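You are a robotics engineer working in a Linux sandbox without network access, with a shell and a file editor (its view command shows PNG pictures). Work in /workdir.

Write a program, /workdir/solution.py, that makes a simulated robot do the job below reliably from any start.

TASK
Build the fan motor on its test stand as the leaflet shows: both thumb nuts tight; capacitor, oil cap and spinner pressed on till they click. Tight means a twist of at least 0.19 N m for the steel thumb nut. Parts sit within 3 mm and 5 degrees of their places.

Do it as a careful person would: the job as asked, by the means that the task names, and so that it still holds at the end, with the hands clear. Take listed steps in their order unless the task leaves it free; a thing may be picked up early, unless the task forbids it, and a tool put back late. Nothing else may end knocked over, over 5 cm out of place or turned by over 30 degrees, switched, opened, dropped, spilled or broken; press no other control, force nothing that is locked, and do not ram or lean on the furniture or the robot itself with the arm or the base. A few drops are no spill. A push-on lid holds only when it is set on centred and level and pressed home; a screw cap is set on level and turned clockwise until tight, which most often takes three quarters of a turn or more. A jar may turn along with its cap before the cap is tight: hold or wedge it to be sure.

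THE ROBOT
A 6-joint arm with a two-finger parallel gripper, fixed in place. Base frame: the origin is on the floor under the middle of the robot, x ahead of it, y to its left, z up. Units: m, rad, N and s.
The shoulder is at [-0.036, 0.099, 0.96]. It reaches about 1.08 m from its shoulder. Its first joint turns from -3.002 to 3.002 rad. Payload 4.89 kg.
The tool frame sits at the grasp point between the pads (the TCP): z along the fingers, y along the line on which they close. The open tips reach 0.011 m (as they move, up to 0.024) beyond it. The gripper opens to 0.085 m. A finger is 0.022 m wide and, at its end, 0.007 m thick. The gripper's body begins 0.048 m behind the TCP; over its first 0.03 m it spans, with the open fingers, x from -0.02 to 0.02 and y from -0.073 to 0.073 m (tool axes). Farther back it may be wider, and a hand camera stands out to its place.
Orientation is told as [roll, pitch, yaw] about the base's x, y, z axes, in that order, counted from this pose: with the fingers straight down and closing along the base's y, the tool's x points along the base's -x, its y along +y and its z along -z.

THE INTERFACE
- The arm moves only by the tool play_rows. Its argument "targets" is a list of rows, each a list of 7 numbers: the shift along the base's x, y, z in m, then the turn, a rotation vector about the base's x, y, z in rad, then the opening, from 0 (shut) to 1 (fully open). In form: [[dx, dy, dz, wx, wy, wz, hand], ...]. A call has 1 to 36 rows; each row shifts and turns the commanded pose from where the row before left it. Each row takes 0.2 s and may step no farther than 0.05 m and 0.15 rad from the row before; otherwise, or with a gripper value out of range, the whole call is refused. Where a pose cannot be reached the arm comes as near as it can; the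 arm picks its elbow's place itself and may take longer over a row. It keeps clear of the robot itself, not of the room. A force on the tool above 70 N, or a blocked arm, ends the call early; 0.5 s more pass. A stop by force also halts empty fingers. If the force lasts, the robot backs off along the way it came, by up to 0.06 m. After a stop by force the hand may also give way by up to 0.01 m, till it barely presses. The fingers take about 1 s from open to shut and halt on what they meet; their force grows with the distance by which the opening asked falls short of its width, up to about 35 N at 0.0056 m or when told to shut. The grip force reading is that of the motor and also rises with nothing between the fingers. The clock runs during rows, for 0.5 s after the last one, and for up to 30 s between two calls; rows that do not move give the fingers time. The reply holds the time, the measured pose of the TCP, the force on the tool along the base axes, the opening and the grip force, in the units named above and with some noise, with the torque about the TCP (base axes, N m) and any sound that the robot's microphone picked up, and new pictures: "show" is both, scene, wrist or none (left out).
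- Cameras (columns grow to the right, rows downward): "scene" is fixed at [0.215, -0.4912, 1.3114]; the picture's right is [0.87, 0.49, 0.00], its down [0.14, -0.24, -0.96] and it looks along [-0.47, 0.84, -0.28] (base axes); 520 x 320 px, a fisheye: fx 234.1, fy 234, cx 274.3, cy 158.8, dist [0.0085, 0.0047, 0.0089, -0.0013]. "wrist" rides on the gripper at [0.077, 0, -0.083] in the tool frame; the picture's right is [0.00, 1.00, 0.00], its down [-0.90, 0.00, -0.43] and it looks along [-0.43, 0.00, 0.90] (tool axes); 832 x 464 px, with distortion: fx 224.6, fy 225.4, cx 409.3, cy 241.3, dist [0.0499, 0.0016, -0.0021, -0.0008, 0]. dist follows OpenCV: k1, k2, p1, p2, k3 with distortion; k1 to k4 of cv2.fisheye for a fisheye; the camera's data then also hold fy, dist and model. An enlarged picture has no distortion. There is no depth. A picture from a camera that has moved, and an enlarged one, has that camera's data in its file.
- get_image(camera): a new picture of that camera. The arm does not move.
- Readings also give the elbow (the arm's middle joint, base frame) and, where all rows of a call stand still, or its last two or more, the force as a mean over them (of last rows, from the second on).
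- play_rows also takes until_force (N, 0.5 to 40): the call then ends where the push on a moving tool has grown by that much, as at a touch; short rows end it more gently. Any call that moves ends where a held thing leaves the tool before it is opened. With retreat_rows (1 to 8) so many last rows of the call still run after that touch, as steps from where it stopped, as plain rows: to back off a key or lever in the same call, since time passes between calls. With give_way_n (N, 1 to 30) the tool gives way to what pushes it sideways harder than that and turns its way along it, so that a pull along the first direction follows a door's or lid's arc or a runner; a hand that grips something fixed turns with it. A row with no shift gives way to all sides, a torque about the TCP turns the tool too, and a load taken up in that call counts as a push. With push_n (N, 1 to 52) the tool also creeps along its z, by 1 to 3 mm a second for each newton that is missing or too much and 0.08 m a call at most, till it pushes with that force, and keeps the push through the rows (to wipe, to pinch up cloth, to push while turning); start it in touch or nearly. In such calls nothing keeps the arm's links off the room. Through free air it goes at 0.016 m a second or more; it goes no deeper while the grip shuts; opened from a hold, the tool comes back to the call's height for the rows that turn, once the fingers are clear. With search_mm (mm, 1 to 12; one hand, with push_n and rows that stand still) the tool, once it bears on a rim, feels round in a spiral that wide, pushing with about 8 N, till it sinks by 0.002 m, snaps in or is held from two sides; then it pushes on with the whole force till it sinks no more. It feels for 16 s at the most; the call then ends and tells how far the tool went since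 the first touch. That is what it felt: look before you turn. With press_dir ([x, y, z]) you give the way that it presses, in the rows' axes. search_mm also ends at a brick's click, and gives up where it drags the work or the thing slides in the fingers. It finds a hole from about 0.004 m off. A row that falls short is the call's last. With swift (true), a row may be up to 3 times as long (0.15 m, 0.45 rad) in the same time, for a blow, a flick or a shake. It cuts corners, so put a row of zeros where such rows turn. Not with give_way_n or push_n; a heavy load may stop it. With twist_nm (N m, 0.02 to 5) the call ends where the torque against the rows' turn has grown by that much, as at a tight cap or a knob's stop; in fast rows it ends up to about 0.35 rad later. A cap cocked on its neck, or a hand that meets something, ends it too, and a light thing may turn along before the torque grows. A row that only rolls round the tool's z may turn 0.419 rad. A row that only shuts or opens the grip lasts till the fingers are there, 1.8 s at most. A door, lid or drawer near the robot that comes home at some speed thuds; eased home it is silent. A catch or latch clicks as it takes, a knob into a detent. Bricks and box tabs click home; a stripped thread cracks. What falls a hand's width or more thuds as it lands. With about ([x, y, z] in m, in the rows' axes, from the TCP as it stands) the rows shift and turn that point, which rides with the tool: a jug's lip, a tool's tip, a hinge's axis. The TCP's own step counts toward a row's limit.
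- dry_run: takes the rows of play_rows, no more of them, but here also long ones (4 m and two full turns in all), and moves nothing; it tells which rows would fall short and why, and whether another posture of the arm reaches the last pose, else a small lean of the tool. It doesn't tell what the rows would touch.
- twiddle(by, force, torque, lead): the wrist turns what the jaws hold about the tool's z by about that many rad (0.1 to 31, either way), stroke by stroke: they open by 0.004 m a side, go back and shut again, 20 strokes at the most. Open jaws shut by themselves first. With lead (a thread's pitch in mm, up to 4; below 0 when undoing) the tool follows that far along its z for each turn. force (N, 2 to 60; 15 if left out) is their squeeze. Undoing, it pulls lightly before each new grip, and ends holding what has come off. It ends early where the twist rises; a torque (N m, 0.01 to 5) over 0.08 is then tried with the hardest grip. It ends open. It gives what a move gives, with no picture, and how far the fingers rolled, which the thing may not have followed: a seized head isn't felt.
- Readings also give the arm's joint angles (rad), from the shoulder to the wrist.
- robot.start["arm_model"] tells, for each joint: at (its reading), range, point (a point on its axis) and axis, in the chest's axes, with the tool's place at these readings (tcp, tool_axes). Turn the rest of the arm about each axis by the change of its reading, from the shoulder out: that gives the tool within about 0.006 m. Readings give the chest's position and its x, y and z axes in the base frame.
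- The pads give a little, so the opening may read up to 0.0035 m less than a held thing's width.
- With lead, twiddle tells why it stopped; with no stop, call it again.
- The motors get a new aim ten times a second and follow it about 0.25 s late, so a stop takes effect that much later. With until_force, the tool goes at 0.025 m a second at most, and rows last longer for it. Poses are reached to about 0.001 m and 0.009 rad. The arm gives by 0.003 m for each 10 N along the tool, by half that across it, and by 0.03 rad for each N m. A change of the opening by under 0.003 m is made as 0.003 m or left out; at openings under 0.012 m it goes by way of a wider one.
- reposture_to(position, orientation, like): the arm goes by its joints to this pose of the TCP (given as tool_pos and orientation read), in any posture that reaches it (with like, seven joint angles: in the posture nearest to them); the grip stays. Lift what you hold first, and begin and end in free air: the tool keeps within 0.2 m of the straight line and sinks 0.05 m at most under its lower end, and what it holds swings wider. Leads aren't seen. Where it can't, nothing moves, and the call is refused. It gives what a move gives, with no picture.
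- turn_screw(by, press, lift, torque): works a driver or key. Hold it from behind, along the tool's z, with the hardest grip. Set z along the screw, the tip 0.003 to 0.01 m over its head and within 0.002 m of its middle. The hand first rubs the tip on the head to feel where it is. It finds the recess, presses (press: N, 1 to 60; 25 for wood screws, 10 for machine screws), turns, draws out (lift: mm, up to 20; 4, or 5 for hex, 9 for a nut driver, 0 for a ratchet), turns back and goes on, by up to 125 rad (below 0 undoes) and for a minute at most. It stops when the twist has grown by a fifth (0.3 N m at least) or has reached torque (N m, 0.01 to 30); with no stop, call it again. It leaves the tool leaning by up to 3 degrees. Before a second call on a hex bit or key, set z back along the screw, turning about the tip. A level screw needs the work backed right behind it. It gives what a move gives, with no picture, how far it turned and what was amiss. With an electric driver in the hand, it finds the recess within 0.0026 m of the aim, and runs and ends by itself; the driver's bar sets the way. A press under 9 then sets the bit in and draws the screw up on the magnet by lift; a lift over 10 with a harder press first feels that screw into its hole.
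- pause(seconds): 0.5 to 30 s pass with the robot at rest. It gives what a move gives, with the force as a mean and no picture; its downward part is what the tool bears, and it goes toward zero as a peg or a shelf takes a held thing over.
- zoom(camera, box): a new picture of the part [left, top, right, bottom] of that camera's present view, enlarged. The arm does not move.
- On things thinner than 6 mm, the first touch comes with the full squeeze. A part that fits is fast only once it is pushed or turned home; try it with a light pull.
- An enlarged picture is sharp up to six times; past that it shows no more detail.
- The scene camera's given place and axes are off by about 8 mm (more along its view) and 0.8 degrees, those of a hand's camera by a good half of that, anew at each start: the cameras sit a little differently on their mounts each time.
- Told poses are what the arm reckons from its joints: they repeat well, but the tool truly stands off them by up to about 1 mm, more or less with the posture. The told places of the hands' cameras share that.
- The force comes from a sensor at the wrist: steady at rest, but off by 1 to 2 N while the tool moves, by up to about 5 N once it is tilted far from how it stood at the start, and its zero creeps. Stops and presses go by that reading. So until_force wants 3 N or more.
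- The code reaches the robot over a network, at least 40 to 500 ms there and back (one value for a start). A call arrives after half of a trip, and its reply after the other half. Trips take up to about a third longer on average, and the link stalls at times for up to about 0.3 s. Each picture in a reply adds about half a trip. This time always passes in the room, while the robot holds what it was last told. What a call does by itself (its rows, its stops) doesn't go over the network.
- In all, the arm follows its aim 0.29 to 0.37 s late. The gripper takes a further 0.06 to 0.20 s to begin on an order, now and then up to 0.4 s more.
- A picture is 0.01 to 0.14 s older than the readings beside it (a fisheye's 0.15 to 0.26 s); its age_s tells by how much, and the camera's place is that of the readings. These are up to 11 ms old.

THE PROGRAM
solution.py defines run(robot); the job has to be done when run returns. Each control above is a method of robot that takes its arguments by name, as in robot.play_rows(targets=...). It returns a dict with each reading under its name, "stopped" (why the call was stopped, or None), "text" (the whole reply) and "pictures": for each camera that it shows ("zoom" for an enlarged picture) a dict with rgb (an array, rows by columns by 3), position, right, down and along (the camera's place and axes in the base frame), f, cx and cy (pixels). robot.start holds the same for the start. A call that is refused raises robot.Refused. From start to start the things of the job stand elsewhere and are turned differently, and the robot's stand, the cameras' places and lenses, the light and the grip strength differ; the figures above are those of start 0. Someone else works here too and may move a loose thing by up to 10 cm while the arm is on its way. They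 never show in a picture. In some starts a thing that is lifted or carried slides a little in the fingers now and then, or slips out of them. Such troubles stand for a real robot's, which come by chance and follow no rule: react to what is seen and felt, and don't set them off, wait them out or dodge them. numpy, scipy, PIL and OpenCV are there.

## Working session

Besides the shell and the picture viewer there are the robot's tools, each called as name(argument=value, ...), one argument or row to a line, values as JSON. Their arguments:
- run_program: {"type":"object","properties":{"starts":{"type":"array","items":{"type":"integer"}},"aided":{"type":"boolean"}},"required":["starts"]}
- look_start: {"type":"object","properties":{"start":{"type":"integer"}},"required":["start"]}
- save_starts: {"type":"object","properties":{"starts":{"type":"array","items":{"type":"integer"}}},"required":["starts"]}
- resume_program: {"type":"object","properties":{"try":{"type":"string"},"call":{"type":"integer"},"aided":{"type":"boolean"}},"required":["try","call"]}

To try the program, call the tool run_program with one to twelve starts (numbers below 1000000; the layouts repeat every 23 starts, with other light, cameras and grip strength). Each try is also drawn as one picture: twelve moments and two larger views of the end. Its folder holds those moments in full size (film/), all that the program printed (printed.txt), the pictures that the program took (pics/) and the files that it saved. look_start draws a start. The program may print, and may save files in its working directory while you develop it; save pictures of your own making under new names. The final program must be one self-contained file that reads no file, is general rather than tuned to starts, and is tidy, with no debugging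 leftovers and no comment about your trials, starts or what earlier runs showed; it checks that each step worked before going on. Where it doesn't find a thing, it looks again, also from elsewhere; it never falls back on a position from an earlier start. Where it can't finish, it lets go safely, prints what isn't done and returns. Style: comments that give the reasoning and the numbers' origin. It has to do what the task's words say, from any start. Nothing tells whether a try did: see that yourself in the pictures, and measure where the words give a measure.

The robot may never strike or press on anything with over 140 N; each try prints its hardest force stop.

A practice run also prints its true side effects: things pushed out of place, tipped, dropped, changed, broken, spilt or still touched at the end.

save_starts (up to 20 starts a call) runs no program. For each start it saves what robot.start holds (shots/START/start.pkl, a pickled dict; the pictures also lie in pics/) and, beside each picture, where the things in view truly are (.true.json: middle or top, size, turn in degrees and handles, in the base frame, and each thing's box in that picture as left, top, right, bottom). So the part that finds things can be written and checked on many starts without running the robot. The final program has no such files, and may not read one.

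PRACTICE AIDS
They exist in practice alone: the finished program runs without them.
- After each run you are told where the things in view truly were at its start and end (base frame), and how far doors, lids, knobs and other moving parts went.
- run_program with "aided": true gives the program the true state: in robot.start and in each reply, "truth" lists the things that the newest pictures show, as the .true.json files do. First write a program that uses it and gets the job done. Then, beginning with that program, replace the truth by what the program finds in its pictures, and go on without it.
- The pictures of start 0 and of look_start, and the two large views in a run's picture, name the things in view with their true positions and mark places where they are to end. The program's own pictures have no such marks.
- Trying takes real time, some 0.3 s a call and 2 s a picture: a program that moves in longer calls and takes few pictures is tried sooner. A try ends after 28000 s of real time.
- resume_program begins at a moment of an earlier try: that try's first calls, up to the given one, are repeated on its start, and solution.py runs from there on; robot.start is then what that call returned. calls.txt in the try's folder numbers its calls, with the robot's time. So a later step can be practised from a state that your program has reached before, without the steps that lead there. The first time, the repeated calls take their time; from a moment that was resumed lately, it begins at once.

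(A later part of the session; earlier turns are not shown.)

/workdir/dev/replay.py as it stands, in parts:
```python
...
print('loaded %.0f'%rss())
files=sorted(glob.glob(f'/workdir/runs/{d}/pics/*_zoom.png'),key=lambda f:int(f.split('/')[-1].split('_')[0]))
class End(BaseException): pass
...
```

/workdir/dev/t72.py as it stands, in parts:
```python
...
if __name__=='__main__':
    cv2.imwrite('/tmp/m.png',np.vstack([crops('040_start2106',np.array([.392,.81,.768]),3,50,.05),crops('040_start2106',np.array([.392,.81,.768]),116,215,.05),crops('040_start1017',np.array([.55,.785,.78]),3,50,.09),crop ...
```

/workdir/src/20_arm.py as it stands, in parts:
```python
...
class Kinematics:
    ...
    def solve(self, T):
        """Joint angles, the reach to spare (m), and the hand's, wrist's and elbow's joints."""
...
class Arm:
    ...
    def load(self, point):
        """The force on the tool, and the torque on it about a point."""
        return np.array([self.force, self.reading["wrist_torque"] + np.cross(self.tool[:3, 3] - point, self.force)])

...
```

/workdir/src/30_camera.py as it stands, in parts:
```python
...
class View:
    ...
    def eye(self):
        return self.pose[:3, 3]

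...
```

run_program(
  starts=[1024,1025,1026,1027,1028,1029,1030,1031,1032,1033,1034,1035],
)

```text
start 1024: the program ran to its end; ended at 2128 s after 1086 calls; force stops 0; side effects: none; picture: runs/044_start1024/film.png
truly, at the start (base frame, m): motor test stand middle [0.526, 0.509, 0.812], turned 32.0 degrees; rubber mount middle [0.398, 0.746, 0.776], turned 162.0 degrees; rubber mount middle [0.544, 0.72, 0.77], turned 115.0 degrees; red rear bracket middle [0.403, 0.623, 0.787], turned 146.0 degrees; sleeve bearing middle [0.371, 0.544, 0.767], turned -157.0 degrees; felt ring middle [0.272, 0.753, 0.778], turned -45.0 degrees; sleeve bearing middle [0.335, 0.594, 0.776], turned -66.0 degrees; felt ring middle [0.315, 0.711, 0.778], turned -45.0 degrees; wound stator middle [0.465, 0.692, 0.785], turned 36.0 degrees; cage rotor middle [0.804, 0.599, 0.777], turned 141.0 degrees; yellow spacer middle [0.667, 0.506, 0.766], turned 48.0 degrees; silver front bracket middle [0.352, 0.848, 0.779], turned -63.0 degrees; teal fan blade middle [0.832, 0.425, 0.783], turned 125.0 degrees; steel thumb nut middle [0.639, 0.389, 0.778], turned -35.0 degrees; steel thumb nut middle [0.798, 0.25, 0.77], turned -32.0 degrees; black oil cap middle [0.717, 0.297, 0.777], turned -23.0 degrees
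truly, at the end (base frame, m): motor test stand middle [0.526, 0.509, 0.812], turned 32.0 degrees; rubber mount middle [0.496, 0.49, 0.781], turned 135.0 degrees; red rear bracket middle [0.526, 0.509, 0.8], turned 32.0 degrees; wound stator middle [0.527, 0.508, 0.821], turned 32.0 degrees; cage rotor middle [0.526, 0.509, 0.85], turned -135.0 degrees; silver front bracket middle [0.526, 0.509, 0.843], turned -148.0 degrees; teal fan blade middle [0.526, 0.509, 0.886], turned 123.0 degrees; steel thumb nut middle [0.557, 0.528, 0.86], turned -72.0 degrees; black oil cap middle [0.526, 0.509, 0.859], turned -2.0 degrees; cream spinner middle [0.526, 0.509, 0.911], turned -9.0 degrees; rotor board middle [0.729, 0.373, 0.775], turned -44.0 degrees; stator board middle [0.361, 0.714, 0.769], turned -45.0 degrees
capacitor fitted
rubber mount fitted
rubber mount fitted
red bracket: it slipped out of the fingers; trying again
red bracket fitted
bearing fitted
felt ring fitted
stator fitted
rotor fitted
spacer fitted
silver bracket fitted
the thumb nut bears a twist of 0.31 N m
the thumb nut bears a twist of 0.33 N m
thumb nut fitted
thumb nut: it slipped out of the fingers; trying again
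the thumb nut bears a twist of 0.31 N m
the thumb nut bears a twist of 0.33 N m
thumb nut fitted
bearing: it slipped out of the fingers; trying again
bearing fitted
felt ring: it slipped out of the fingers; trying again
felt ring fitted
oil cap fitted
fan blade fitted
spinner fitted

start 1025: the program ran to its end; ended at 2094 s after 1039 calls; force stops 0; side effects: none; picture: runs/044_start1025/film.png
truly, at the start (base frame, m): motor test stand middle [0.593, 0.51, 0.812], turned -146.0 degrees; rubber mount middle [0.332, 0.507, 0.776], turned -158.0 degrees; rubber mount middle [0.354, 0.477, 0.776], turned 119.0 degrees; red rear bracket middle [0.419, 0.54, 0.782], turned 11.0 degrees; sleeve bearing middle [0.392, 0.81, 0.768], turned -44.0 degrees; felt ring middle [0.272, 0.682, 0.778], turned -45.0 degrees; sleeve bearing middle [0.523, 0.617, 0.767], turned -15.0 degrees; felt ring middle [0.315, 0.64, 0.778], turned -45.0 degrees; wound stator middle [0.449, 0.647, 0.785], turned -45.0 degrees; cage rotor middle [0.748, 0.428, 0.829], turned -146.0 degrees; yellow spacer middle [0.636, 0.412, 0.765], turned -15.0 degrees; silver front bracket middle [0.346, 0.721, 0.782], turned -45.0 degrees; teal fan blade middle [0.841, 0.253, 0.783], turned 142.0 degrees; steel thumb nut middle [0.589, 0.308, 0.778], turned -122.0 degrees; steel thumb nut middle [0.703, 0.222, 0.778], turned -116.0 degrees; black oil cap middle [0.662, 0.151, 0.777], turned 179.0 degrees
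truly, at the end (base frame, m): motor test stand middle [0.593, 0.51, 0.812], turned -146.0 degrees; rubber mount middle [0.563, 0.49, 0.781], turned -139.0 degrees; red rear bracket middle [0.592, 0.511, 0.8], turned 34.0 degrees; wound stator middle [0.593, 0.51, 0.821], turned -146.0 degrees; cage rotor middle [0.593, 0.51, 0.85], turned -131.0 degrees; silver front bracket middle [0.593, 0.511, 0.843], turned -147.0 degrees; teal fan blade middle [0.592, 0.51, 0.885], turned -146.0 degrees; steel thumb nut middle [0.623, 0.531, 0.86], turned -130.0 degrees; black oil cap middle [0.593, 0.511, 0.859], turned -150.0 degrees; cream spinner middle [0.593, 0.51, 0.911], turned 15.0 degrees; blue run capacitor middle [0.517, 0.508, 0.794], turned 94.0 degrees; rotor board middle [0.722, 0.276, 0.775], turned -43.0 degrees; stator board middle [0.361, 0.643, 0.769], turned -45.0 degrees
capacitor fitted
rubber mount fitted
rubber mount fitted
red bracket fitted
bearing fitted
felt ring: it does not go on; trying again
felt ring fitted
stator fitted
rotor fitted
spacer fitted
silver bracket fitted
the thumb nut bears a twist of 0.26 N m
the thumb nut bears a twist of 0.23 N m
thumb nut fitted
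the thumb nut bears a twist of 0.27 N m
the thumb nut bears a twist of 0.26 N m
thumb nut fitted
bearing fitted
felt ring fitted
oil cap fitted
fan blade fitted
spinner fitted

start 1026: the program ran to its end; ended at 2219 s after 1007 calls; force stops 0; side effects: none; picture: runs/044_start1026/film.png
truly, at the start (base frame, m): motor test stand middle [0.605, 0.546, 0.812], turned -133.0 degrees; rubber mount middle [0.262, 0.672, 0.776], turned -45.0 degrees; rubber mount middle [0.307, 0.641, 0.776], turned -57.0 degrees; red rear bracket middle [0.434, 0.632, 0.787], turned 104.0 degrees; sleeve bearing middle [0.327, 0.582, 0.776], turned -116.0 degrees; felt ring middle [0.308, 0.718, 0.778], turned -45.0 degrees; sleeve bearing middle [0.419, 0.55, 0.776], turned -25.0 degrees; felt ring middle [0.35, 0.675, 0.778], turned -45.0 degrees; wound stator middle [0.506, 0.711, 0.785], turned 114.0 degrees; cage rotor middle [0.721, 0.555, 0.777], turned -156.0 degrees; yellow spacer middle [0.712, 0.543, 0.765], turned 48.0 degrees; silver front bracket middle [0.382, 0.757, 0.782], turned -45.0 degrees; teal fan blade middle [0.883, 0.351, 0.783], turned 48.0 degrees; steel thumb nut middle [0.558, 0.367, 0.769], turned -148.0 degrees; steel thumb nut middle [0.668, 0.256, 0.778], turned 119.0 degrees; black oil cap middle [0.811, 0.194, 0.775], turned -92.0 degrees
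truly, at the end (base frame, m): motor test stand middle [0.605, 0.546, 0.812], turned -133.0 degrees; rubber mount middle [0.579, 0.52, 0.781], turned -153.0 degrees; red rear bracket middle [0.604, 0.546, 0.8], turned 47.0 degrees; wound stator middle [0.604, 0.546, 0.821], turned 46.0 degrees; silver front bracket middle [0.604, 0.546, 0.843], turned -133.0 degrees; teal fan blade middle [0.604, 0.546, 0.885], turned 46.0 degrees; steel thumb nut middle [0.629, 0.572, 0.86], turned 93.0 degrees; black oil cap middle [0.604, 0.546, 0.859], turned -15.0 degrees; cream spinner middle [0.604, 0.546, 0.911], turned -135.0 degrees; blue run capacitor middle [0.532, 0.527, 0.794], turned 45.0 degrees; stator board middle [0.396, 0.679, 0.769], turned -45.0 degrees; rotor board middle [0.765, 0.334, 0.775], turned -46.0 degrees
capacitor fitted
rubber mount fitted
rubber mount fitted
red bracket fitted
bearing fitted
felt ring fitted
stator fitted
the rotor is not where it was; trying again
rotor fitted
spacer fitted
silver bracket fitted
the thumb nut is not where it was; trying again
the thumb nut bears a twist of 0.26 N m
the thumb nut bears a twist of 0.24 N m
thumb nut fitted
the thumb nut bears a twist of 0.26 N m
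the thumb nut bears a twist of 0.22 N m
thumb nut fitted
bearing fitted
felt ring fitted
oil cap fitted
fan blade fitted
spinner fitted

start 1027: the program ran to its end; ended at 1832 s after 929 calls; force stops 0; side effects: none; picture: runs/044_start1027/film.png
truly, at the start (base frame, m): motor test stand middle [0.542, 0.621, 0.812], turned -139.0 degrees; rubber mount middle [0.482, 0.709, 0.767], turned 149.0 degrees; rubber mount middle [0.402, 0.757, 0.776], turned -96.0 degrees; red rear bracket middle [0.258, 0.717, 0.783], turned 175.0 degrees; sleeve bearing middle [0.23, 0.79, 0.776], turned -116.0 degrees; felt ring middle [0.272, 0.824, 0.778], turned -45.0 degrees; sleeve bearing middle [0.385, 0.801, 0.776], turned 87.0 degrees; felt ring middle [0.315, 0.781, 0.778], turned -45.0 degrees; wound stator middle [0.454, 0.853, 0.785], turned -37.0 degrees; cage rotor middle [0.648, 0.555, 0.82], turned -18.0 degrees; yellow spacer middle [0.707, 0.635, 0.765], turned 178.0 degrees; silver front bracket middle [0.325, 0.884, 0.779], turned 146.0 degrees; teal fan blade middle [0.817, 0.484, 0.783], turned 46.0 degrees; steel thumb nut middle [0.632, 0.477, 0.778], turned -77.0 degrees; steel thumb nut middle [0.752, 0.322, 0.778], turned -156.0 degrees; black oil cap middle [0.738, 0.401, 0.777], turned -113.0 degrees
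truly, at the end (base frame, m): motor test stand middle [0.542, 0.621, 0.812], turned -139.0 degrees; rubber mount middle [0.515, 0.598, 0.781], turned -178.0 degrees; red rear bracket middle [0.542, 0.621, 0.8], turned 41.0 degrees; wound stator middle [0.542, 0.621, 0.821], turned -139.0 degrees; cage rotor middle [0.542, 0.621, 0.85], turned -13.0 degrees; silver front bracket middle [0.542, 0.621, 0.843], turned 41.0 degrees; teal fan blade middle [0.542, 0.621, 0.885], turned 131.0 degrees; steel thumb nut middle [0.569, 0.645, 0.86], turned -104.0 degrees; black oil cap middle [0.542, 0.621, 0.859], turned -98.0 degrees; cream spinner middle [0.542, 0.621, 0.911], turned 22.0 degrees; blue run capacitor middle [0.467, 0.609, 0.794], turned 108.0 degrees; rotor board middle [0.721, 0.431, 0.775], turned -45.0 degrees
capacitor fitted
rubber mount fitted
rubber mount fitted
red bracket fitted
bearing fitted
felt ring fitted
stator fitted
rotor fitted
spacer fitted
silver bracket fitted
the thumb nut bears a twist of 0.26 N m
the thumb nut bears a twist of 0.25 N m
thumb nut fitted
the thumb nut bears a twist of 0.27 N m
the thumb nut bears a twist of 0.28 N m
thumb nut fitted
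bearing fitted
felt ring fitted
oil cap fitted
fan blade fitted
spinner fitted

start 1028: the program ran to its end; ended at 2230 s after 1162 calls; force stops 0; side effects: none; picture: runs/044_start1028/film.png
truly, at the start (base frame, m): motor test stand middle [0.532, 0.729, 0.812], turned 47.0 degrees; rubber mount middle [0.469, 0.866, 0.768], turned 135.0 degrees; rubber mount middle [0.237, 0.793, 0.776], turned -96.0 degrees; red rear bracket middle [0.343, 0.753, 0.788], turned -45.0 degrees; sleeve bearing middle [0.201, 0.778, 0.776], turned 26.0 degrees; felt ring middle [0.237, 0.859, 0.778], turned -45.0 degrees; sleeve bearing middle [0.258, 0.891, 0.776], turned 125.0 degrees; felt ring middle [0.279, 0.817, 0.778], turned -45.0 degrees; wound stator middle [0.394, 0.824, 0.785], turned 29.0 degrees; cage rotor middle [0.753, 0.712, 0.777], turned 136.0 degrees; yellow spacer middle [0.621, 0.572, 0.774], turned 122.0 degrees; silver front bracket middle [0.311, 0.898, 0.782], turned -45.0 degrees; teal fan blade middle [0.775, 0.53, 0.783], turned -135.0 degrees; steel thumb nut middle [0.488, 0.508, 0.769], turned 78.0 degrees; steel thumb nut middle [0.726, 0.378, 0.778], turned -65.0 degrees; black oil cap middle [0.616, 0.405, 0.777], turned 145.0 degrees
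truly, at the end (base frame, m): motor test stand middle [0.532, 0.729, 0.812], turned 47.0 degrees; rubber mount middle [0.508, 0.703, 0.781], turned 174.0 degrees; red rear bracket middle [0.532, 0.729, 0.8], turned 47.0 degrees; wound stator middle [0.532, 0.73, 0.821], turned 47.0 degrees; cage rotor middle [0.532, 0.729, 0.85], turned 142.0 degrees; silver front bracket middle [0.532, 0.729, 0.843], turned -134.0 degrees; teal fan blade middle [0.532, 0.729, 0.886], turned -44.0 degrees; steel thumb nut middle [0.557, 0.755, 0.86], turned -71.0 degrees; black oil cap middle [0.532, 0.729, 0.859], turned 159.0 degrees; cream spinner middle [0.532, 0.729, 0.911], turned 160.0 degrees; blue run capacitor middle [0.605, 0.748, 0.794], turned 135.0 degrees; rotor board middle [0.698, 0.478, 0.775], turned -41.0 degrees
capacitor fitted
rubber mount fitted
rubber mount: it cannot be made out between the fingers; trying again
rubber mount fitted
red bracket: it slipped out of the fingers; trying again
red bracket fitted
bearing fitted
felt ring fitted
stator fitted
rotor fitted
spacer fitted
silver bracket fitted
thumb nut: it slipped out of the fingers; trying again
the thumb nut bears a twist of 0.44 N m
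the thumb nut bears a twist of 0.28 N m
thumb nut fitted
the thumb nut bears a twist of 0.35 N m
the thumb nut bears a twist of 0.33 N m
thumb nut fitted
bearing fitted
felt ring fitted
oil cap fitted
fan blade: it slipped out of the fingers; trying again
fan blade fitted
spinner fitted

start 1029: the program ran to its end; ended at 1971 s after 1013 calls; force stops 0; side effects: none; picture: runs/044_start1029/film.png
truly, at the start (base frame, m): motor test stand middle [0.54, 0.557, 0.812], turned 180.0 degrees; rubber mount middle [0.191, 0.672, 0.776], turned -45.0 degrees; rubber mount middle [0.198, 0.616, 0.768], turned 136.0 degrees; red rear bracket middle [0.322, 0.613, 0.788], turned -47.0 degrees; sleeve bearing middle [0.384, 0.75, 0.776], turned -120.0 degrees; felt ring middle [0.237, 0.718, 0.778], turned -45.0 degrees; sleeve bearing middle [0.417, 0.492, 0.767], turned -120.0 degrees; felt ring middle [0.279, 0.675, 0.778], turned -45.0 degrees; wound stator middle [0.415, 0.661, 0.785], turned 26.0 degrees; cage rotor middle [0.669, 0.481, 0.833], turned 141.0 degrees; yellow spacer middle [0.625, 0.439, 0.774], turned 26.0 degrees; silver front bracket middle [0.311, 0.757, 0.782], turned -45.0 degrees; teal fan blade middle [0.791, 0.396, 0.783], turned -73.0 degrees; steel thumb nut middle [0.495, 0.32, 0.77], turned 37.0 degrees; steel thumb nut middle [0.743, 0.194, 0.77], turned 37.0 degrees; black oil cap middle [0.673, 0.245, 0.777], turned -105.0 degrees
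truly, at the end (base frame, m): motor test stand middle [0.54, 0.557, 0.812], turned 180.0 degrees; rubber mount middle [0.504, 0.557, 0.781], turned 120.0 degrees; red rear bracket middle [0.541, 0.558, 0.8], turned 180.0 degrees; wound stator middle [0.54, 0.557, 0.821], turned 0.0 degrees; cage rotor middle [0.54, 0.558, 0.85], turned -123.0 degrees; silver front bracket middle [0.54, 0.558, 0.843], turned 180.0 degrees; teal fan blade middle [0.541, 0.558, 0.885], turned -91.0 degrees; steel thumb nut middle [0.576, 0.557, 0.86], turned 8.0 degrees; black oil cap middle [0.54, 0.558, 0.859], turned -85.0 degrees; cream spinner middle [0.54, 0.558, 0.911], turned -160.0 degrees; blue run capacitor middle [0.476, 0.598, 0.794], turned 74.0 degrees; rotor board middle [0.686, 0.325, 0.775], turned -45.0 degrees; stator board middle [0.325, 0.679, 0.769], turned -45.0 degrees
capacitor fitted
rubber mount fitted
rubber mount fitted
red bracket fitted
bearing fitted
felt ring fitted
stator fitted
rotor fitted
spacer fitted
silver bracket fitted
the thumb nut bears a twist of 0.29 N m
the thumb nut bears a twist of 0.31 N m
thumb nut fitted
the thumb nut bears a twist of 0.30 N m
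the thumb nut bears a twist of 0.38 N m
thumb nut fitted
bearing fitted
felt ring fitted
oil cap fitted
fan blade fitted
spinner fitted

start 1030: the program ran to its end; ended at 2079 s after 1039 calls; force stops 0; side effects: none; picture: runs/044_start1030/film.png
truly, at the start (base frame, m): motor test stand middle [0.527, 0.653, 0.812], turned -75.0 degrees; rubber mount middle [0.162, 0.756, 0.776], turned -152.0 degrees; rubber mount middle [0.198, 0.735, 0.776], turned -45.0 degrees; red rear bracket middle [0.308, 0.718, 0.788], turned -45.0 degrees; sleeve bearing middle [0.335, 0.636, 0.767], turned -165.0 degrees; felt ring middle [0.202, 0.824, 0.778], turned -45.0 degrees; sleeve bearing middle [0.297, 0.61, 0.767], turned 164.0 degrees; felt ring middle [0.244, 0.781, 0.778], turned -45.0 degrees; wound stator middle [0.42, 0.841, 0.784], turned 125.0 degrees; cage rotor middle [0.64, 0.548, 0.832], turned -45.0 degrees; yellow spacer middle [0.614, 0.491, 0.774], turned 62.0 degrees; silver front bracket middle [0.276, 0.863, 0.782], turned -45.0 degrees; teal fan blade middle [0.749, 0.363, 0.783], turned -146.0 degrees; steel thumb nut middle [0.542, 0.44, 0.778], turned -114.0 degrees; steel thumb nut middle [0.809, 0.476, 0.77], turned 111.0 degrees; black oil cap middle [0.58, 0.302, 0.775], turned -159.0 degrees
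truly, at the end (base frame, m): motor test stand middle [0.527, 0.653, 0.812], turned -74.0 degrees; red rear bracket middle [0.527, 0.652, 0.8], turned -75.0 degrees; wound stator middle [0.527, 0.652, 0.821], turned 105.0 degrees; cage rotor middle [0.527, 0.652, 0.85], turned -37.0 degrees; silver front bracket middle [0.527, 0.652, 0.843], turned -75.0 degrees; teal fan blade middle [0.527, 0.652, 0.885], turned -74.0 degrees; steel thumb nut middle [0.517, 0.687, 0.86], turned -82.0 degrees; black oil cap middle [0.527, 0.652, 0.859], turned -112.0 degrees; cream spinner middle [0.527, 0.652, 0.911], turned -162.0 degrees; blue run capacitor middle [0.505, 0.58, 0.794], turned -81.0 degrees; rotor board middle [0.651, 0.431, 0.775], turned -45.0 degrees
capacitor fitted
rubber mount fitted
rubber mount fitted
red bracket fitted
bearing fitted
felt ring fitted
stator fitted
rotor fitted
spacer fitted
silver bracket fitted
the thumb nut bears a twist of 0.22 N m
the thumb nut bears a twist of 0.21 N m
thumb nut fitted
the thumb nut bears a twist of 0.24 N m
the thumb nut bears a twist of 0.24 N m
thumb nut fitted
bearing fitted
felt ring fitted
oil cap fitted
fan blade fitted
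spinner fitted

start 1031: the program ran to its end; ended at 2520 s after 1127 calls; force stops 0; side effects: none; picture: runs/044_start1031/film.png
truly, at the start (base frame, m): motor test stand middle [0.584, 0.667, 0.812], turned 53.0 degrees; rubber mount middle [0.228, 0.76, 0.776], turned -60.0 degrees; rubber mount middle [0.269, 0.735, 0.776], turned -45.0 degrees; red rear bracket middle [0.462, 0.734, 0.781], turned -18.0 degrees; felt ring middle [0.272, 0.824, 0.778], turned -45.0 degrees; sleeve bearing middle [0.395, 0.63, 0.767], turned -170.0 degrees; felt ring middle [0.315, 0.781, 0.778], turned -45.0 degrees; wound stator middle [0.385, 0.824, 0.785], turned 149.0 degrees; cage rotor middle [0.655, 0.517, 0.829], turned -159.0 degrees; yellow spacer middle [0.665, 0.583, 0.765], turned 125.0 degrees; silver front bracket middle [0.396, 0.947, 0.773], turned 126.0 degrees; teal fan blade middle [0.859, 0.44, 0.783], turned -14.0 degrees; steel thumb nut middle [0.543, 0.483, 0.769], turned 121.0 degrees; steel thumb nut middle [0.655, 0.395, 0.778], turned 124.0 degrees; black oil cap middle [0.673, 0.328, 0.777], turned -46.0 degrees; cream spinner middle [0.831, 0.276, 0.771], turned 73.0 degrees
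truly, at the end (base frame, m): motor test stand middle [0.584, 0.667, 0.812], turned 53.0 degrees; rubber mount middle [0.563, 0.638, 0.781], turned -98.0 degrees; red rear bracket middle [0.584, 0.666, 0.8], turned -127.0 degrees; wound stator middle [0.584, 0.666, 0.821], turned 53.0 degrees; cage rotor middle [0.585, 0.667, 0.85], turned -151.0 degrees; silver front bracket middle [0.584, 0.667, 0.843], turned 53.0 degrees; teal fan blade middle [0.585, 0.667, 0.885], turned -35.0 degrees; steel thumb nut middle [0.606, 0.696, 0.86], turned 92.0 degrees; black oil cap middle [0.584, 0.667, 0.859], turned -21.0 degrees; cream spinner middle [0.585, 0.667, 0.911], turned 5.0 degrees; rotor board middle [0.722, 0.423, 0.775], turned -46.0 degrees
capacitor: it slipped out of the fingers; trying again
capacitor fitted
rubber mount fitted
rubber mount fitted
red bracket: it slipped out of the fingers; trying again
red bracket: it slipped out of the fingers; trying again
red bracket: the fingers met something; trying again
red bracket: the fingers met something; trying again
red bracket fitted
bearing fitted
felt ring fitted
stator fitted
rotor fitted
spacer fitted
silver bracket fitted
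the thumb nut bears a twist of 0.31 N m
the thumb nut bears a twist of 0.29 N m
thumb nut fitted
the thumb nut bears a twist of 0.25 N m
the thumb nut bears a twist of 0.25 N m
thumb nut fitted
bearing fitted
felt ring fitted
oil cap fitted
fan blade fitted
spinner fitted

start 1032: the program ran to its end; ended at 2064 s after 1101 calls; force stops 0; side effects: none; picture: runs/044_start1032/film.png
truly, at the start (base frame, m): motor test stand middle [0.482, 0.626, 0.812], turned -138.0 degrees; rubber mount middle [0.118, 0.74, 0.776], turned -45.0 degrees; rubber mount middle [0.286, 0.695, 0.776], turned -47.0 degrees; red rear bracket middle [0.327, 0.641, 0.779], turned 55.0 degrees; sleeve bearing middle [0.214, 0.69, 0.776], turned -128.0 degrees; felt ring middle [0.164, 0.786, 0.778], turned -45.0 degrees; sleeve bearing middle [0.392, 0.803, 0.767], turned 117.0 degrees; felt ring middle [0.207, 0.744, 0.778], turned -45.0 degrees; wound stator middle [0.341, 0.751, 0.785], turned -45.0 degrees; cage rotor middle [0.484, 0.563, 0.778], turned -132.0 degrees; yellow spacer middle [0.575, 0.447, 0.774], turned 83.0 degrees; silver front bracket middle [0.238, 0.825, 0.782], turned -45.0 degrees; teal fan blade middle [0.748, 0.349, 0.783], turned -17.0 degrees; steel thumb nut middle [0.441, 0.453, 0.769], turned -162.0 degrees; steel thumb nut middle [0.542, 0.332, 0.778], turned 155.0 degrees; black oil cap middle [0.563, 0.286, 0.777], turned -43.0 degrees
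truly, at the end (base frame, m): motor test stand middle [0.481, 0.626, 0.812], turned -138.0 degrees; rubber mount middle [0.454, 0.603, 0.781], turned -124.0 degrees; red rear bracket middle [0.482, 0.627, 0.8], turned 42.0 degrees; wound stator middle [0.481, 0.627, 0.821], turned -139.0 degrees; cage rotor middle [0.481, 0.627, 0.85], turned -141.0 degrees; silver front bracket middle [0.482, 0.627, 0.843], turned -138.0 degrees; teal fan blade middle [0.481, 0.627, 0.885], turned 42.0 degrees; steel thumb nut middle [0.508, 0.65, 0.86], turned 173.0 degrees; black oil cap middle [0.482, 0.627, 0.859], turned -13.0 degrees; cream spinner middle [0.481, 0.627, 0.911], turned 101.0 degrees; blue run capacitor middle [0.407, 0.614, 0.794], turned 113.0 degrees; rotor board middle [0.606, 0.383, 0.775], turned -43.0 degrees; stator board middle [0.253, 0.748, 0.769], turned -45.0 degrees
capacitor fitted
rubber mount fitted
rubber mount fitted
red bracket fitted
bearing fitted
felt ring fitted
stator fitted
rotor fitted
spacer fitted
silver bracket fitted
the thumb nut bears a twist of 0.41 N m
the thumb nut bears a twist of 0.35 N m
thumb nut fitted
the thumb nut bears a twist of 0.30 N m
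the thumb nut bears a twist of 0.33 N m
thumb nut fitted
bearing fitted
felt ring fitted
oil cap fitted
fan blade fitted
spinner fitted

start 1033: the program ran to its end; ended at 1766 s after 920 calls; force stops 0; side effects: none; picture: runs/044_start1033/film.png
truly, at the start (base frame, m): motor test stand middle [0.551, 0.609, 0.812], turned -115.0 degrees; red rear bracket middle [0.401, 0.683, 0.784], turned 129.0 degrees; wound stator middle [0.479, 0.763, 0.785], turned 67.0 degrees; cage rotor middle [0.612, 0.619, 0.778], turned 45.0 degrees; yellow spacer middle [0.744, 0.588, 0.774], turned -176.0 degrees; silver front bracket middle [0.369, 0.865, 0.782], turned -48.0 degrees; teal fan blade middle [0.867, 0.404, 0.783], turned -20.0 degrees; steel thumb nut middle [0.609, 0.484, 0.778], turned -105.0 degrees; steel thumb nut middle [0.721, 0.498, 0.778], turned 42.0 degrees; black oil cap middle [0.669, 0.281, 0.775], turned -147.0 degrees; cream spinner middle [0.717, 0.257, 0.779], turned 40.0 degrees
truly, at the end (base frame, m): motor test stand middle [0.551, 0.609, 0.812], turned -115.0 degrees; rubber mount middle [0.536, 0.576, 0.781], turned 135.0 degrees; red rear bracket middle [0.551, 0.609, 0.8], turned 65.0 degrees; wound stator middle [0.551, 0.609, 0.821], turned 65.0 degrees; silver front bracket middle [0.551, 0.608, 0.843], turned -115.0 degrees; teal fan blade middle [0.552, 0.609, 0.886], turned -26.0 degrees; steel thumb nut middle [0.566, 0.641, 0.86], turned -101.0 degrees; steel thumb nut middle [0.536, 0.576, 0.86], turned -24.0 degrees; black oil cap middle [0.551, 0.608, 0.859], turned -161.0 degrees; cream spinner middle [0.551, 0.608, 0.911], turned 53.0 degrees; blue run capacitor middle [0.488, 0.568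, 0.794], turned -121.0 degrees; rotor board middle [0.722, 0.431, 0.775], turned -45.0 degrees
truly, parts that move: fan head turns from 0 (shut) to 35 (open) degrees: 0.1 at the start, 0.1 to 0.1 on the way, 0.1 at the end; lower loop-side guard clip turns from 0 (shut) to 80 (open) degrees: 80 at the start, 80 to 80 on the way, 80 at the end; test block lid turns from 0 (shut) to 100 (open) degrees: -0 at the start, -0 to -0 on the way, -0 at the end
capacitor fitted
rubber mount fitted
rubber mount fitted
red bracket fitted
bearing fitted
felt ring fitted
stator fitted
rotor fitted
spacer fitted
silver bracket fitted
the thumb nut bears a twist of 0.27 N m
the thumb nut bears a twist of 0.27 N m
thumb nut fitted
the thumb nut bears a twist of 0.31 N m
the thumb nut bears a twist of 0.29 N m
thumb nut fitted
bearing fitted
felt ring fitted
oil cap fitted
fan blade fitted
spinner fitted

start 1034: the program ran to its end; ended at 2052 s after 1070 calls; force stops 0; side effects: none; picture: runs/044_start1034/film.png
truly, at the start (base frame, m): motor test stand middle [0.499, 0.602, 0.812], turned 33.0 degrees; red rear bracket middle [0.339, 0.665, 0.786], turned 158.0 degrees; wound stator middle [0.411, 0.715, 0.785], turned 121.0 degrees; cage rotor middle [0.687, 0.51, 0.829], turned -35.0 degrees; yellow spacer middle [0.554, 0.489, 0.765], turned 132.0 degrees; silver front bracket middle [0.276, 0.792, 0.782], turned -45.0 degrees; teal fan blade middle [0.813, 0.403, 0.782], turned -7.0 degrees; steel thumb nut middle [0.506, 0.302, 0.77], turned -39.0 degrees; steel thumb nut middle [0.661, 0.276, 0.778], turned -75.0 degrees; black oil cap middle [0.582, 0.334, 0.777], turned 166.0 degrees; cream spinner middle [0.54, 0.263, 0.774],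 turned -24.0 degrees; blue run capacitor middle [0.286, 0.6, 0.782], turned 126.0 degrees; rotor board middle [0.651, 0.361, 0.775], turned -45.0 degrees
truly, at the end (base frame, m): motor test stand middle [0.499, 0.602, 0.812], turned 33.0 degrees; rubber mount middle [0.468, 0.583, 0.781], turned -35.0 degrees; red rear bracket middle [0.498, 0.602, 0.8], turned -148.0 degrees; wound stator middle [0.498, 0.602, 0.821], turned 32.0 degrees; cage rotor middle [0.499, 0.602, 0.85], turned -10.0 degrees; silver front bracket middle [0.498, 0.602, 0.843], turned -147.0 degrees; teal fan blade middle [0.499, 0.602, 0.886], turned 33.0 degrees; steel thumb nut middle [0.529, 0.622, 0.86], turned -66.0 degrees; black oil cap middle [0.498, 0.602, 0.859], turned -168.0 degrees; cream spinner middle [0.499, 0.602, 0.911], turned 53.0 degrees; blue run capacitor middle [0.574, 0.603, 0.794], turned -24.0 degrees; rotor board middle [0.651, 0.361, 0.775], turned -45.0 degrees; stator board middle [0.29, 0.714, 0.769], turned -45.0 degrees
truly, parts that move: fan head turns from 0 (shut) to 35 (open) degrees: 0.1 at the start, 0.1 to 0.1 on the way, 0.1 at the end; fan rotor turns from 0 (shut) to 360 (open) degrees: -0 at the start, -0 to -0 on the way, -0 at the end; test block lid turns from 0 (shut) to 100 (open) degrees: -0 at the start, -0 to -0 on the way, -0 at the end; lower loop-side guard clip turns from 0 (shut) to 80 (open) degrees: 80 at the start, 80 to 80 on the way, 80 at the end
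the capacitor is not where it was; trying again
capacitor fitted
rubber mount fitted
rubber mount fitted
red bracket fitted
bearing fitted
felt ring fitted
stator fitted
rotor fitted
spacer fitted
silver bracket fitted
the thumb nut bears a twist of 0.32 N m
the thumb nut bears a twist of 0.35 N m
thumb nut fitted
the thumb nut bears a twist of 0.30 N m
the thumb nut bears a twist of 0.21 N m
thumb nut fitted
bearing fitted
felt ring: it slipped out of the fingers; trying again
felt ring fitted
oil cap fitted
fan blade fitted
spinner: it cannot be made out between the fingers; trying again
spinner fitted

start 1035: the program ran to its end; ended at 1917 s after 967 calls; force stops 0; side effects: none; picture: runs/044_start1035/film.png
truly, at the start (base frame, m): motor test stand middle [0.527, 0.601, 0.812], turned -145.0 degrees; rubber mount middle [0.34, 0.737, 0.776], turned 136.0 degrees; rubber mount middle [0.421, 0.739, 0.776], turned -68.0 degrees; red rear bracket middle [0.449, 0.682, 0.777], turned 49.0 degrees; sleeve bearing middle [0.375, 0.724, 0.776], turned 66.0 degrees; felt ring middle [0.272, 0.819, 0.778], turned -40.0 degrees; sleeve bearing middle [0.395, 0.766, 0.776], turned 77.0 degrees; felt ring middle [0.318, 0.78, 0.778], turned -40.0 degrees; wound stator middle [0.451, 0.798, 0.785], turned -40.0 degrees; cage rotor middle [0.689, 0.514, 0.833], turned 150.0 degrees; yellow spacer middle [0.666, 0.636, 0.765], turned -127.0 degrees; silver front bracket middle [0.343, 0.863, 0.782], turned -40.0 degrees; teal fan blade middle [0.818, 0.371, 0.783], turned 90.0 degrees; steel thumb nut middle [0.582, 0.378, 0.778], turned -174.0 degrees; steel thumb nut middle [0.649, 0.478, 0.778], turned -42.0 degrees; black oil cap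 middle [0.665, 0.294, 0.777], turned 104.0 degrees
truly, at the end (base frame, m): motor test stand middle [0.527, 0.601, 0.812], turned -145.0 degrees; rubber mount middle [0.497, 0.581, 0.781], turned -32.0 degrees; red rear bracket middle [0.527, 0.601, 0.8], turned 35.0 degrees; wound stator middle [0.527, 0.602, 0.821], turned -146.0 degrees; cage rotor middle [0.527, 0.601, 0.85], turned -178.0 degrees; silver front bracket middle [0.526, 0.601, 0.843], turned -146.0 degrees; teal fan blade middle [0.527, 0.601, 0.885], turned 124.0 degrees; steel thumb nut middle [0.556, 0.622, 0.86], turned 167.0 degrees; black oil cap middle [0.526, 0.601, 0.859], turned 139.0 degrees; cream spinner middle [0.527, 0.601, 0.911], turned -169.0 degrees; blue run capacitor middle [0.451, 0.598, 0.794], turned 177.0 degrees
capacitor fitted
rubber mount fitted
rubber mount fitted
red bracket fitted
bearing fitted
felt ring: it does not go on; trying again
felt ring fitted
stator fitted
rotor fitted
spacer fitted
silver bracket fitted
the thumb nut bears a twist of 0.25 N m
the thumb nut bears a twist of 0.33 N m
thumb nut fitted
the thumb nut bears a twist of 0.30 N m
the thumb nut bears a twist of 0.26 N m
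thumb nut fitted
bearing fitted
felt ring fitted
oil cap fitted
fan blade fitted
spinner fitted
```

```bash
cd /workdir; ls runs/044_start1024 runs/044_start1024/film | head -40; sed -n 60,70p runs/044_start1024/calls.txt | cut -c1-250; for d in runs/044_*; do echo $d $(grep -c "snap" $d/calls.txt) $(grep -o "heard[^;]*" $d/calls.txt | sort | uniq -c | tr '\n' ' '); done
```

```text
runs/044_start1024:
calls.txt
film
film.png
pics
printed.txt
solution.py

runs/044_start1024/film:
00_0s.png
01_55s.png
02_143s.png
03_203s.png
04_319s.png
05_487s.png
06_750s.png
07_977s.png
08_1209s.png
09_1420s.png
10_1746s.png
11_2128s.png
60 110.8 s play_rows
61 112.0 s play_rows
62 112.1 s zoom
63 114.6 s play_rows
64 116.3 s play_rows
65 116.5 s zoom
66 117.9 s play_rows
67 120.3 s play_rows
68 120.4 s zoom
69 124.7 s play_rows
70 126.6 s play_rows
runs/044_start1024 0
runs/044_start1025 0
runs/044_start1026 0
runs/044_start1027 0
runs/044_start1028 0
runs/044_start1029 0
runs/044_start1030 0
runs/044_start1031 0
runs/044_start1032 0
runs/044_start1033 0
runs/044_start1034 0
runs/044_start1035 0
```

View /workdir/runs/044_start1031/film.png

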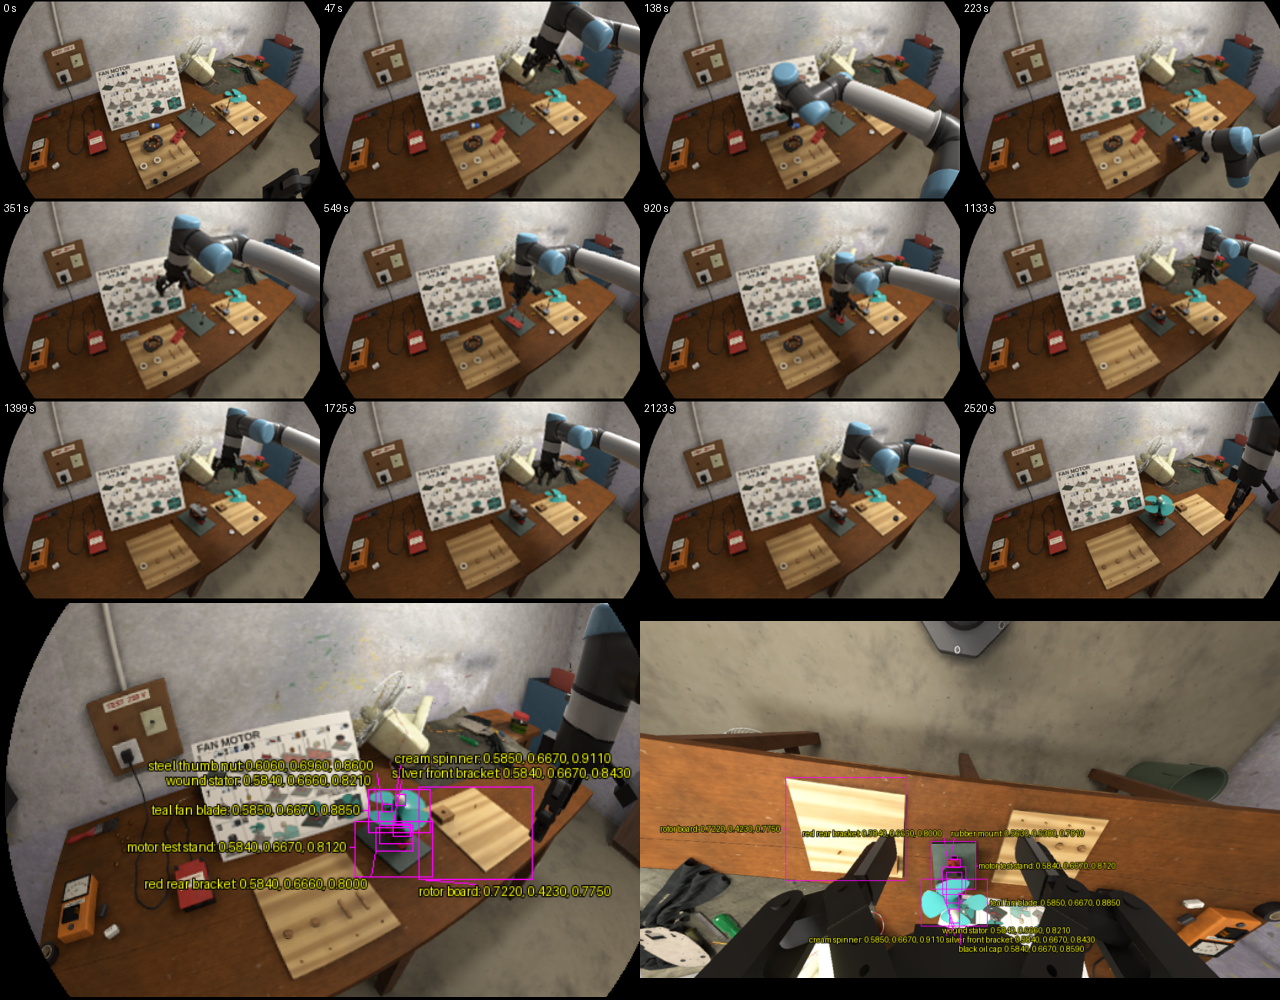

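```bash
cd /workdir && grep -n "clicks" src/20_arm.py; python3 - <<'E'
import glob,cv2,numpy as np
tiles=[]
for d in sorted(glob.glob('/workdir/runs/044_*')):
    fs=sorted(glob.glob(d+'/pics/*_zoom.png'),key=lambda f:int(f.split('/')[-1].split('_')[0]))[-2:]
    for f in fs:
        im=cv2.imread(f); h,w=im.shape[:2]; im=cv2.resize(im[:,w//2-int(h*.6):w//2+int(h*.6)],(312,260),interpolation=cv2.INTER_AREA)
        cv2.putText(im,d[-4:],(4,18),0,.6,(0,255,255),2); tiles.append(im)
cv2.imwrite('/tmp/m.png',np.vstack([np.hstack(tiles[i:i+6]) for i in range(0,24,6)]))
E
```

```text
94:        self.clicks = 0
129:            self.clicks += sum(line.startswith("heard") and ("snap" in line or "click" in line)
```

View /tmp/m.png

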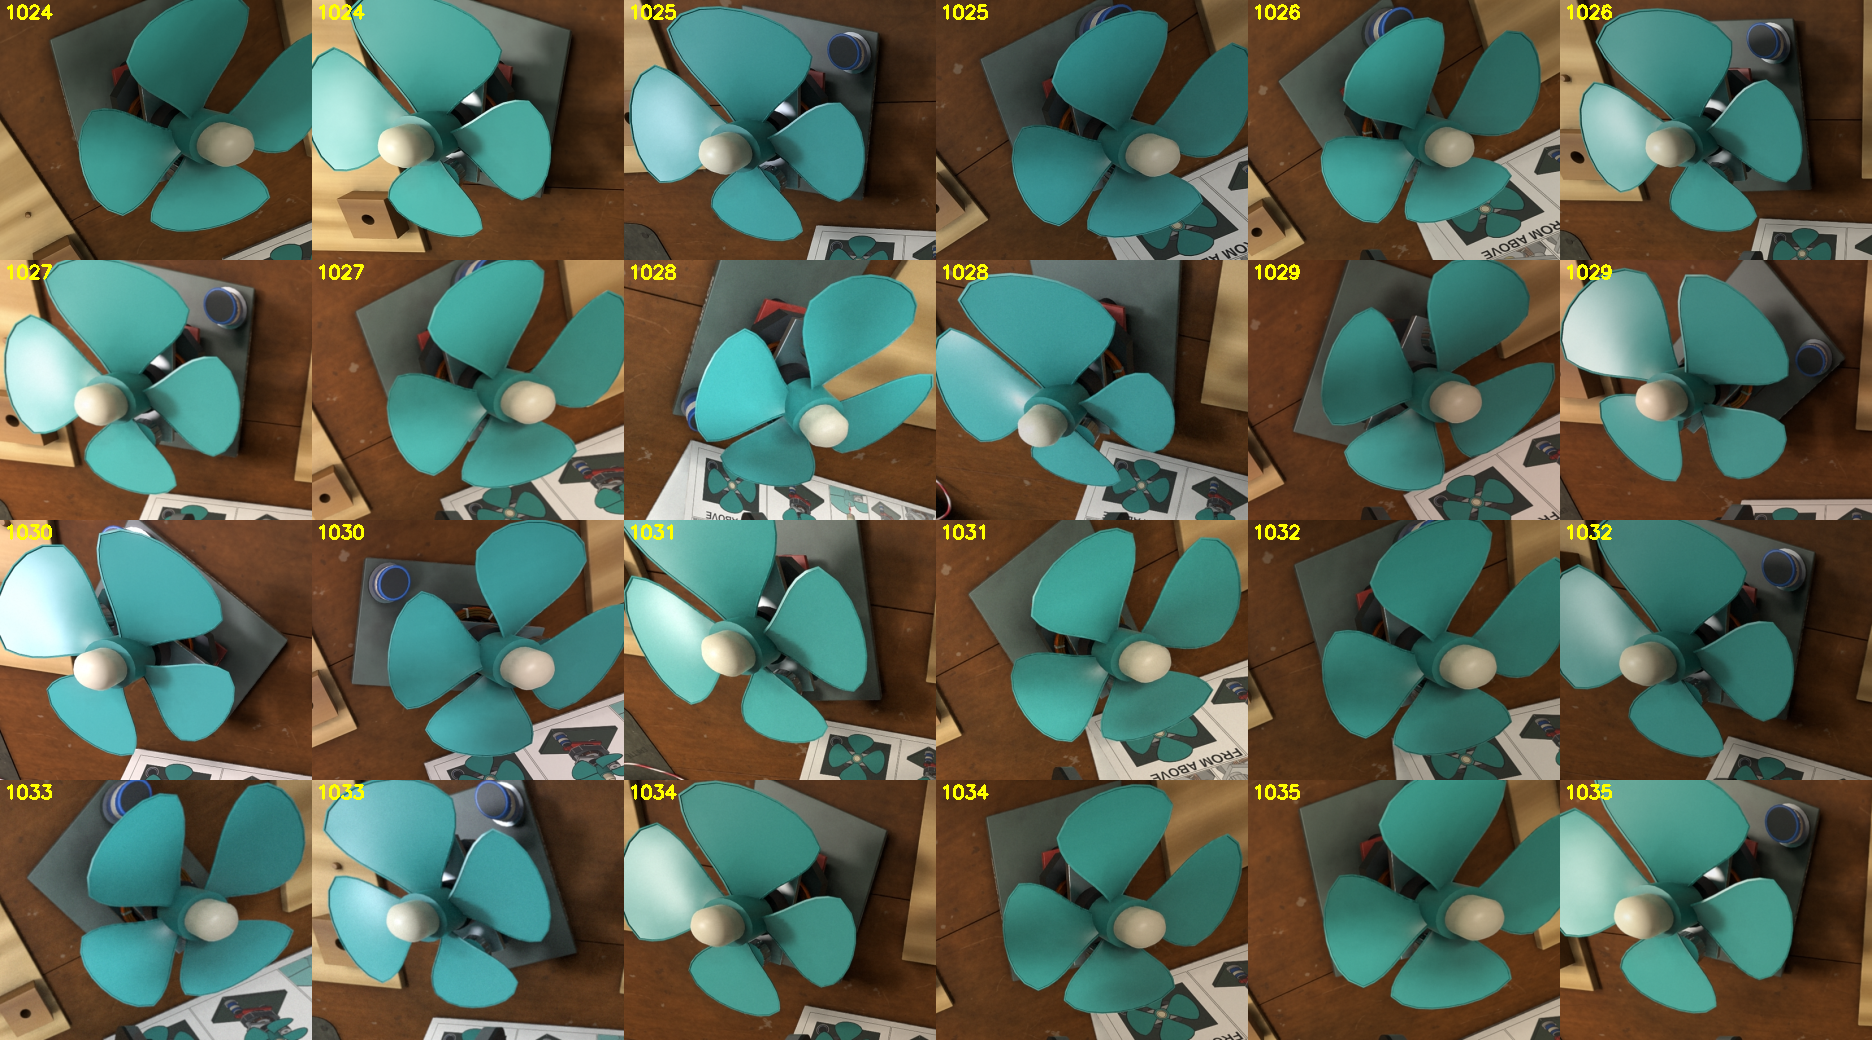

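```bash
cd /workdir && cat > dev/t77.py <<'E'
import glob,cv2,numpy as np,json,sys
tiles=[]
for d in sorted(glob.glob('/workdir/runs/%s_*'%sys.argv[1])):
    fs=sorted(glob.glob(d+'/pics/*_zoom.png'),key=lambda f:int(f.split('/')[-1].split('_')[0]))
    J=[json.load(open(f[:-4]+'.json')) for f in fs]
    A=sum(np.eye(3)-np.outer(j['along'],j['along']) for j in J[-2:]); p=np.linalg.solve(A,sum((np.eye(3)-np.outer(j['along'],j['along']))@j['position'] for j in J[-2:]))
    got=[]
    for f,j in list(zip(fs,J))[::-1]:
        v=p-j['position']
        if np.linalg.norm(np.cross(v,j['along']))<.03 and np.linalg.norm(v)>.22:
            im=cv2.imread(f); h,w=im.shape[:2]; c=im[h//3:2*h//3,w//2-h//4:w//2+h//4].astype(int)
            if ((c[...,1]>c[...,2]*1.4)&(c[...,1]>60)).mean()<.02: got.append(im)
        if len(got)==2: break
    for im in got:
        h,w=im.shape[:2]; im=cv2.resize(im[:,w//2-int(h*.6):w//2+int(h*.6)],(312,260),interpolation=cv2.INTER_AREA)
        im=np.uint8(255*(im/255.)**.7); cv2.putText(im,d[-4:],(4,18),0,.6,(0,255,255),2); tiles.append(im)
tiles+=[0*tiles[0]]*(-len(tiles)%6)
cv2.imwrite('/tmp/m.png',np.vstack([np.hstack(tiles[i:i+6]) for i in range(0,len(tiles),6)]))
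E
python3 dev/t77.py 044
```

```text
(no output)
```

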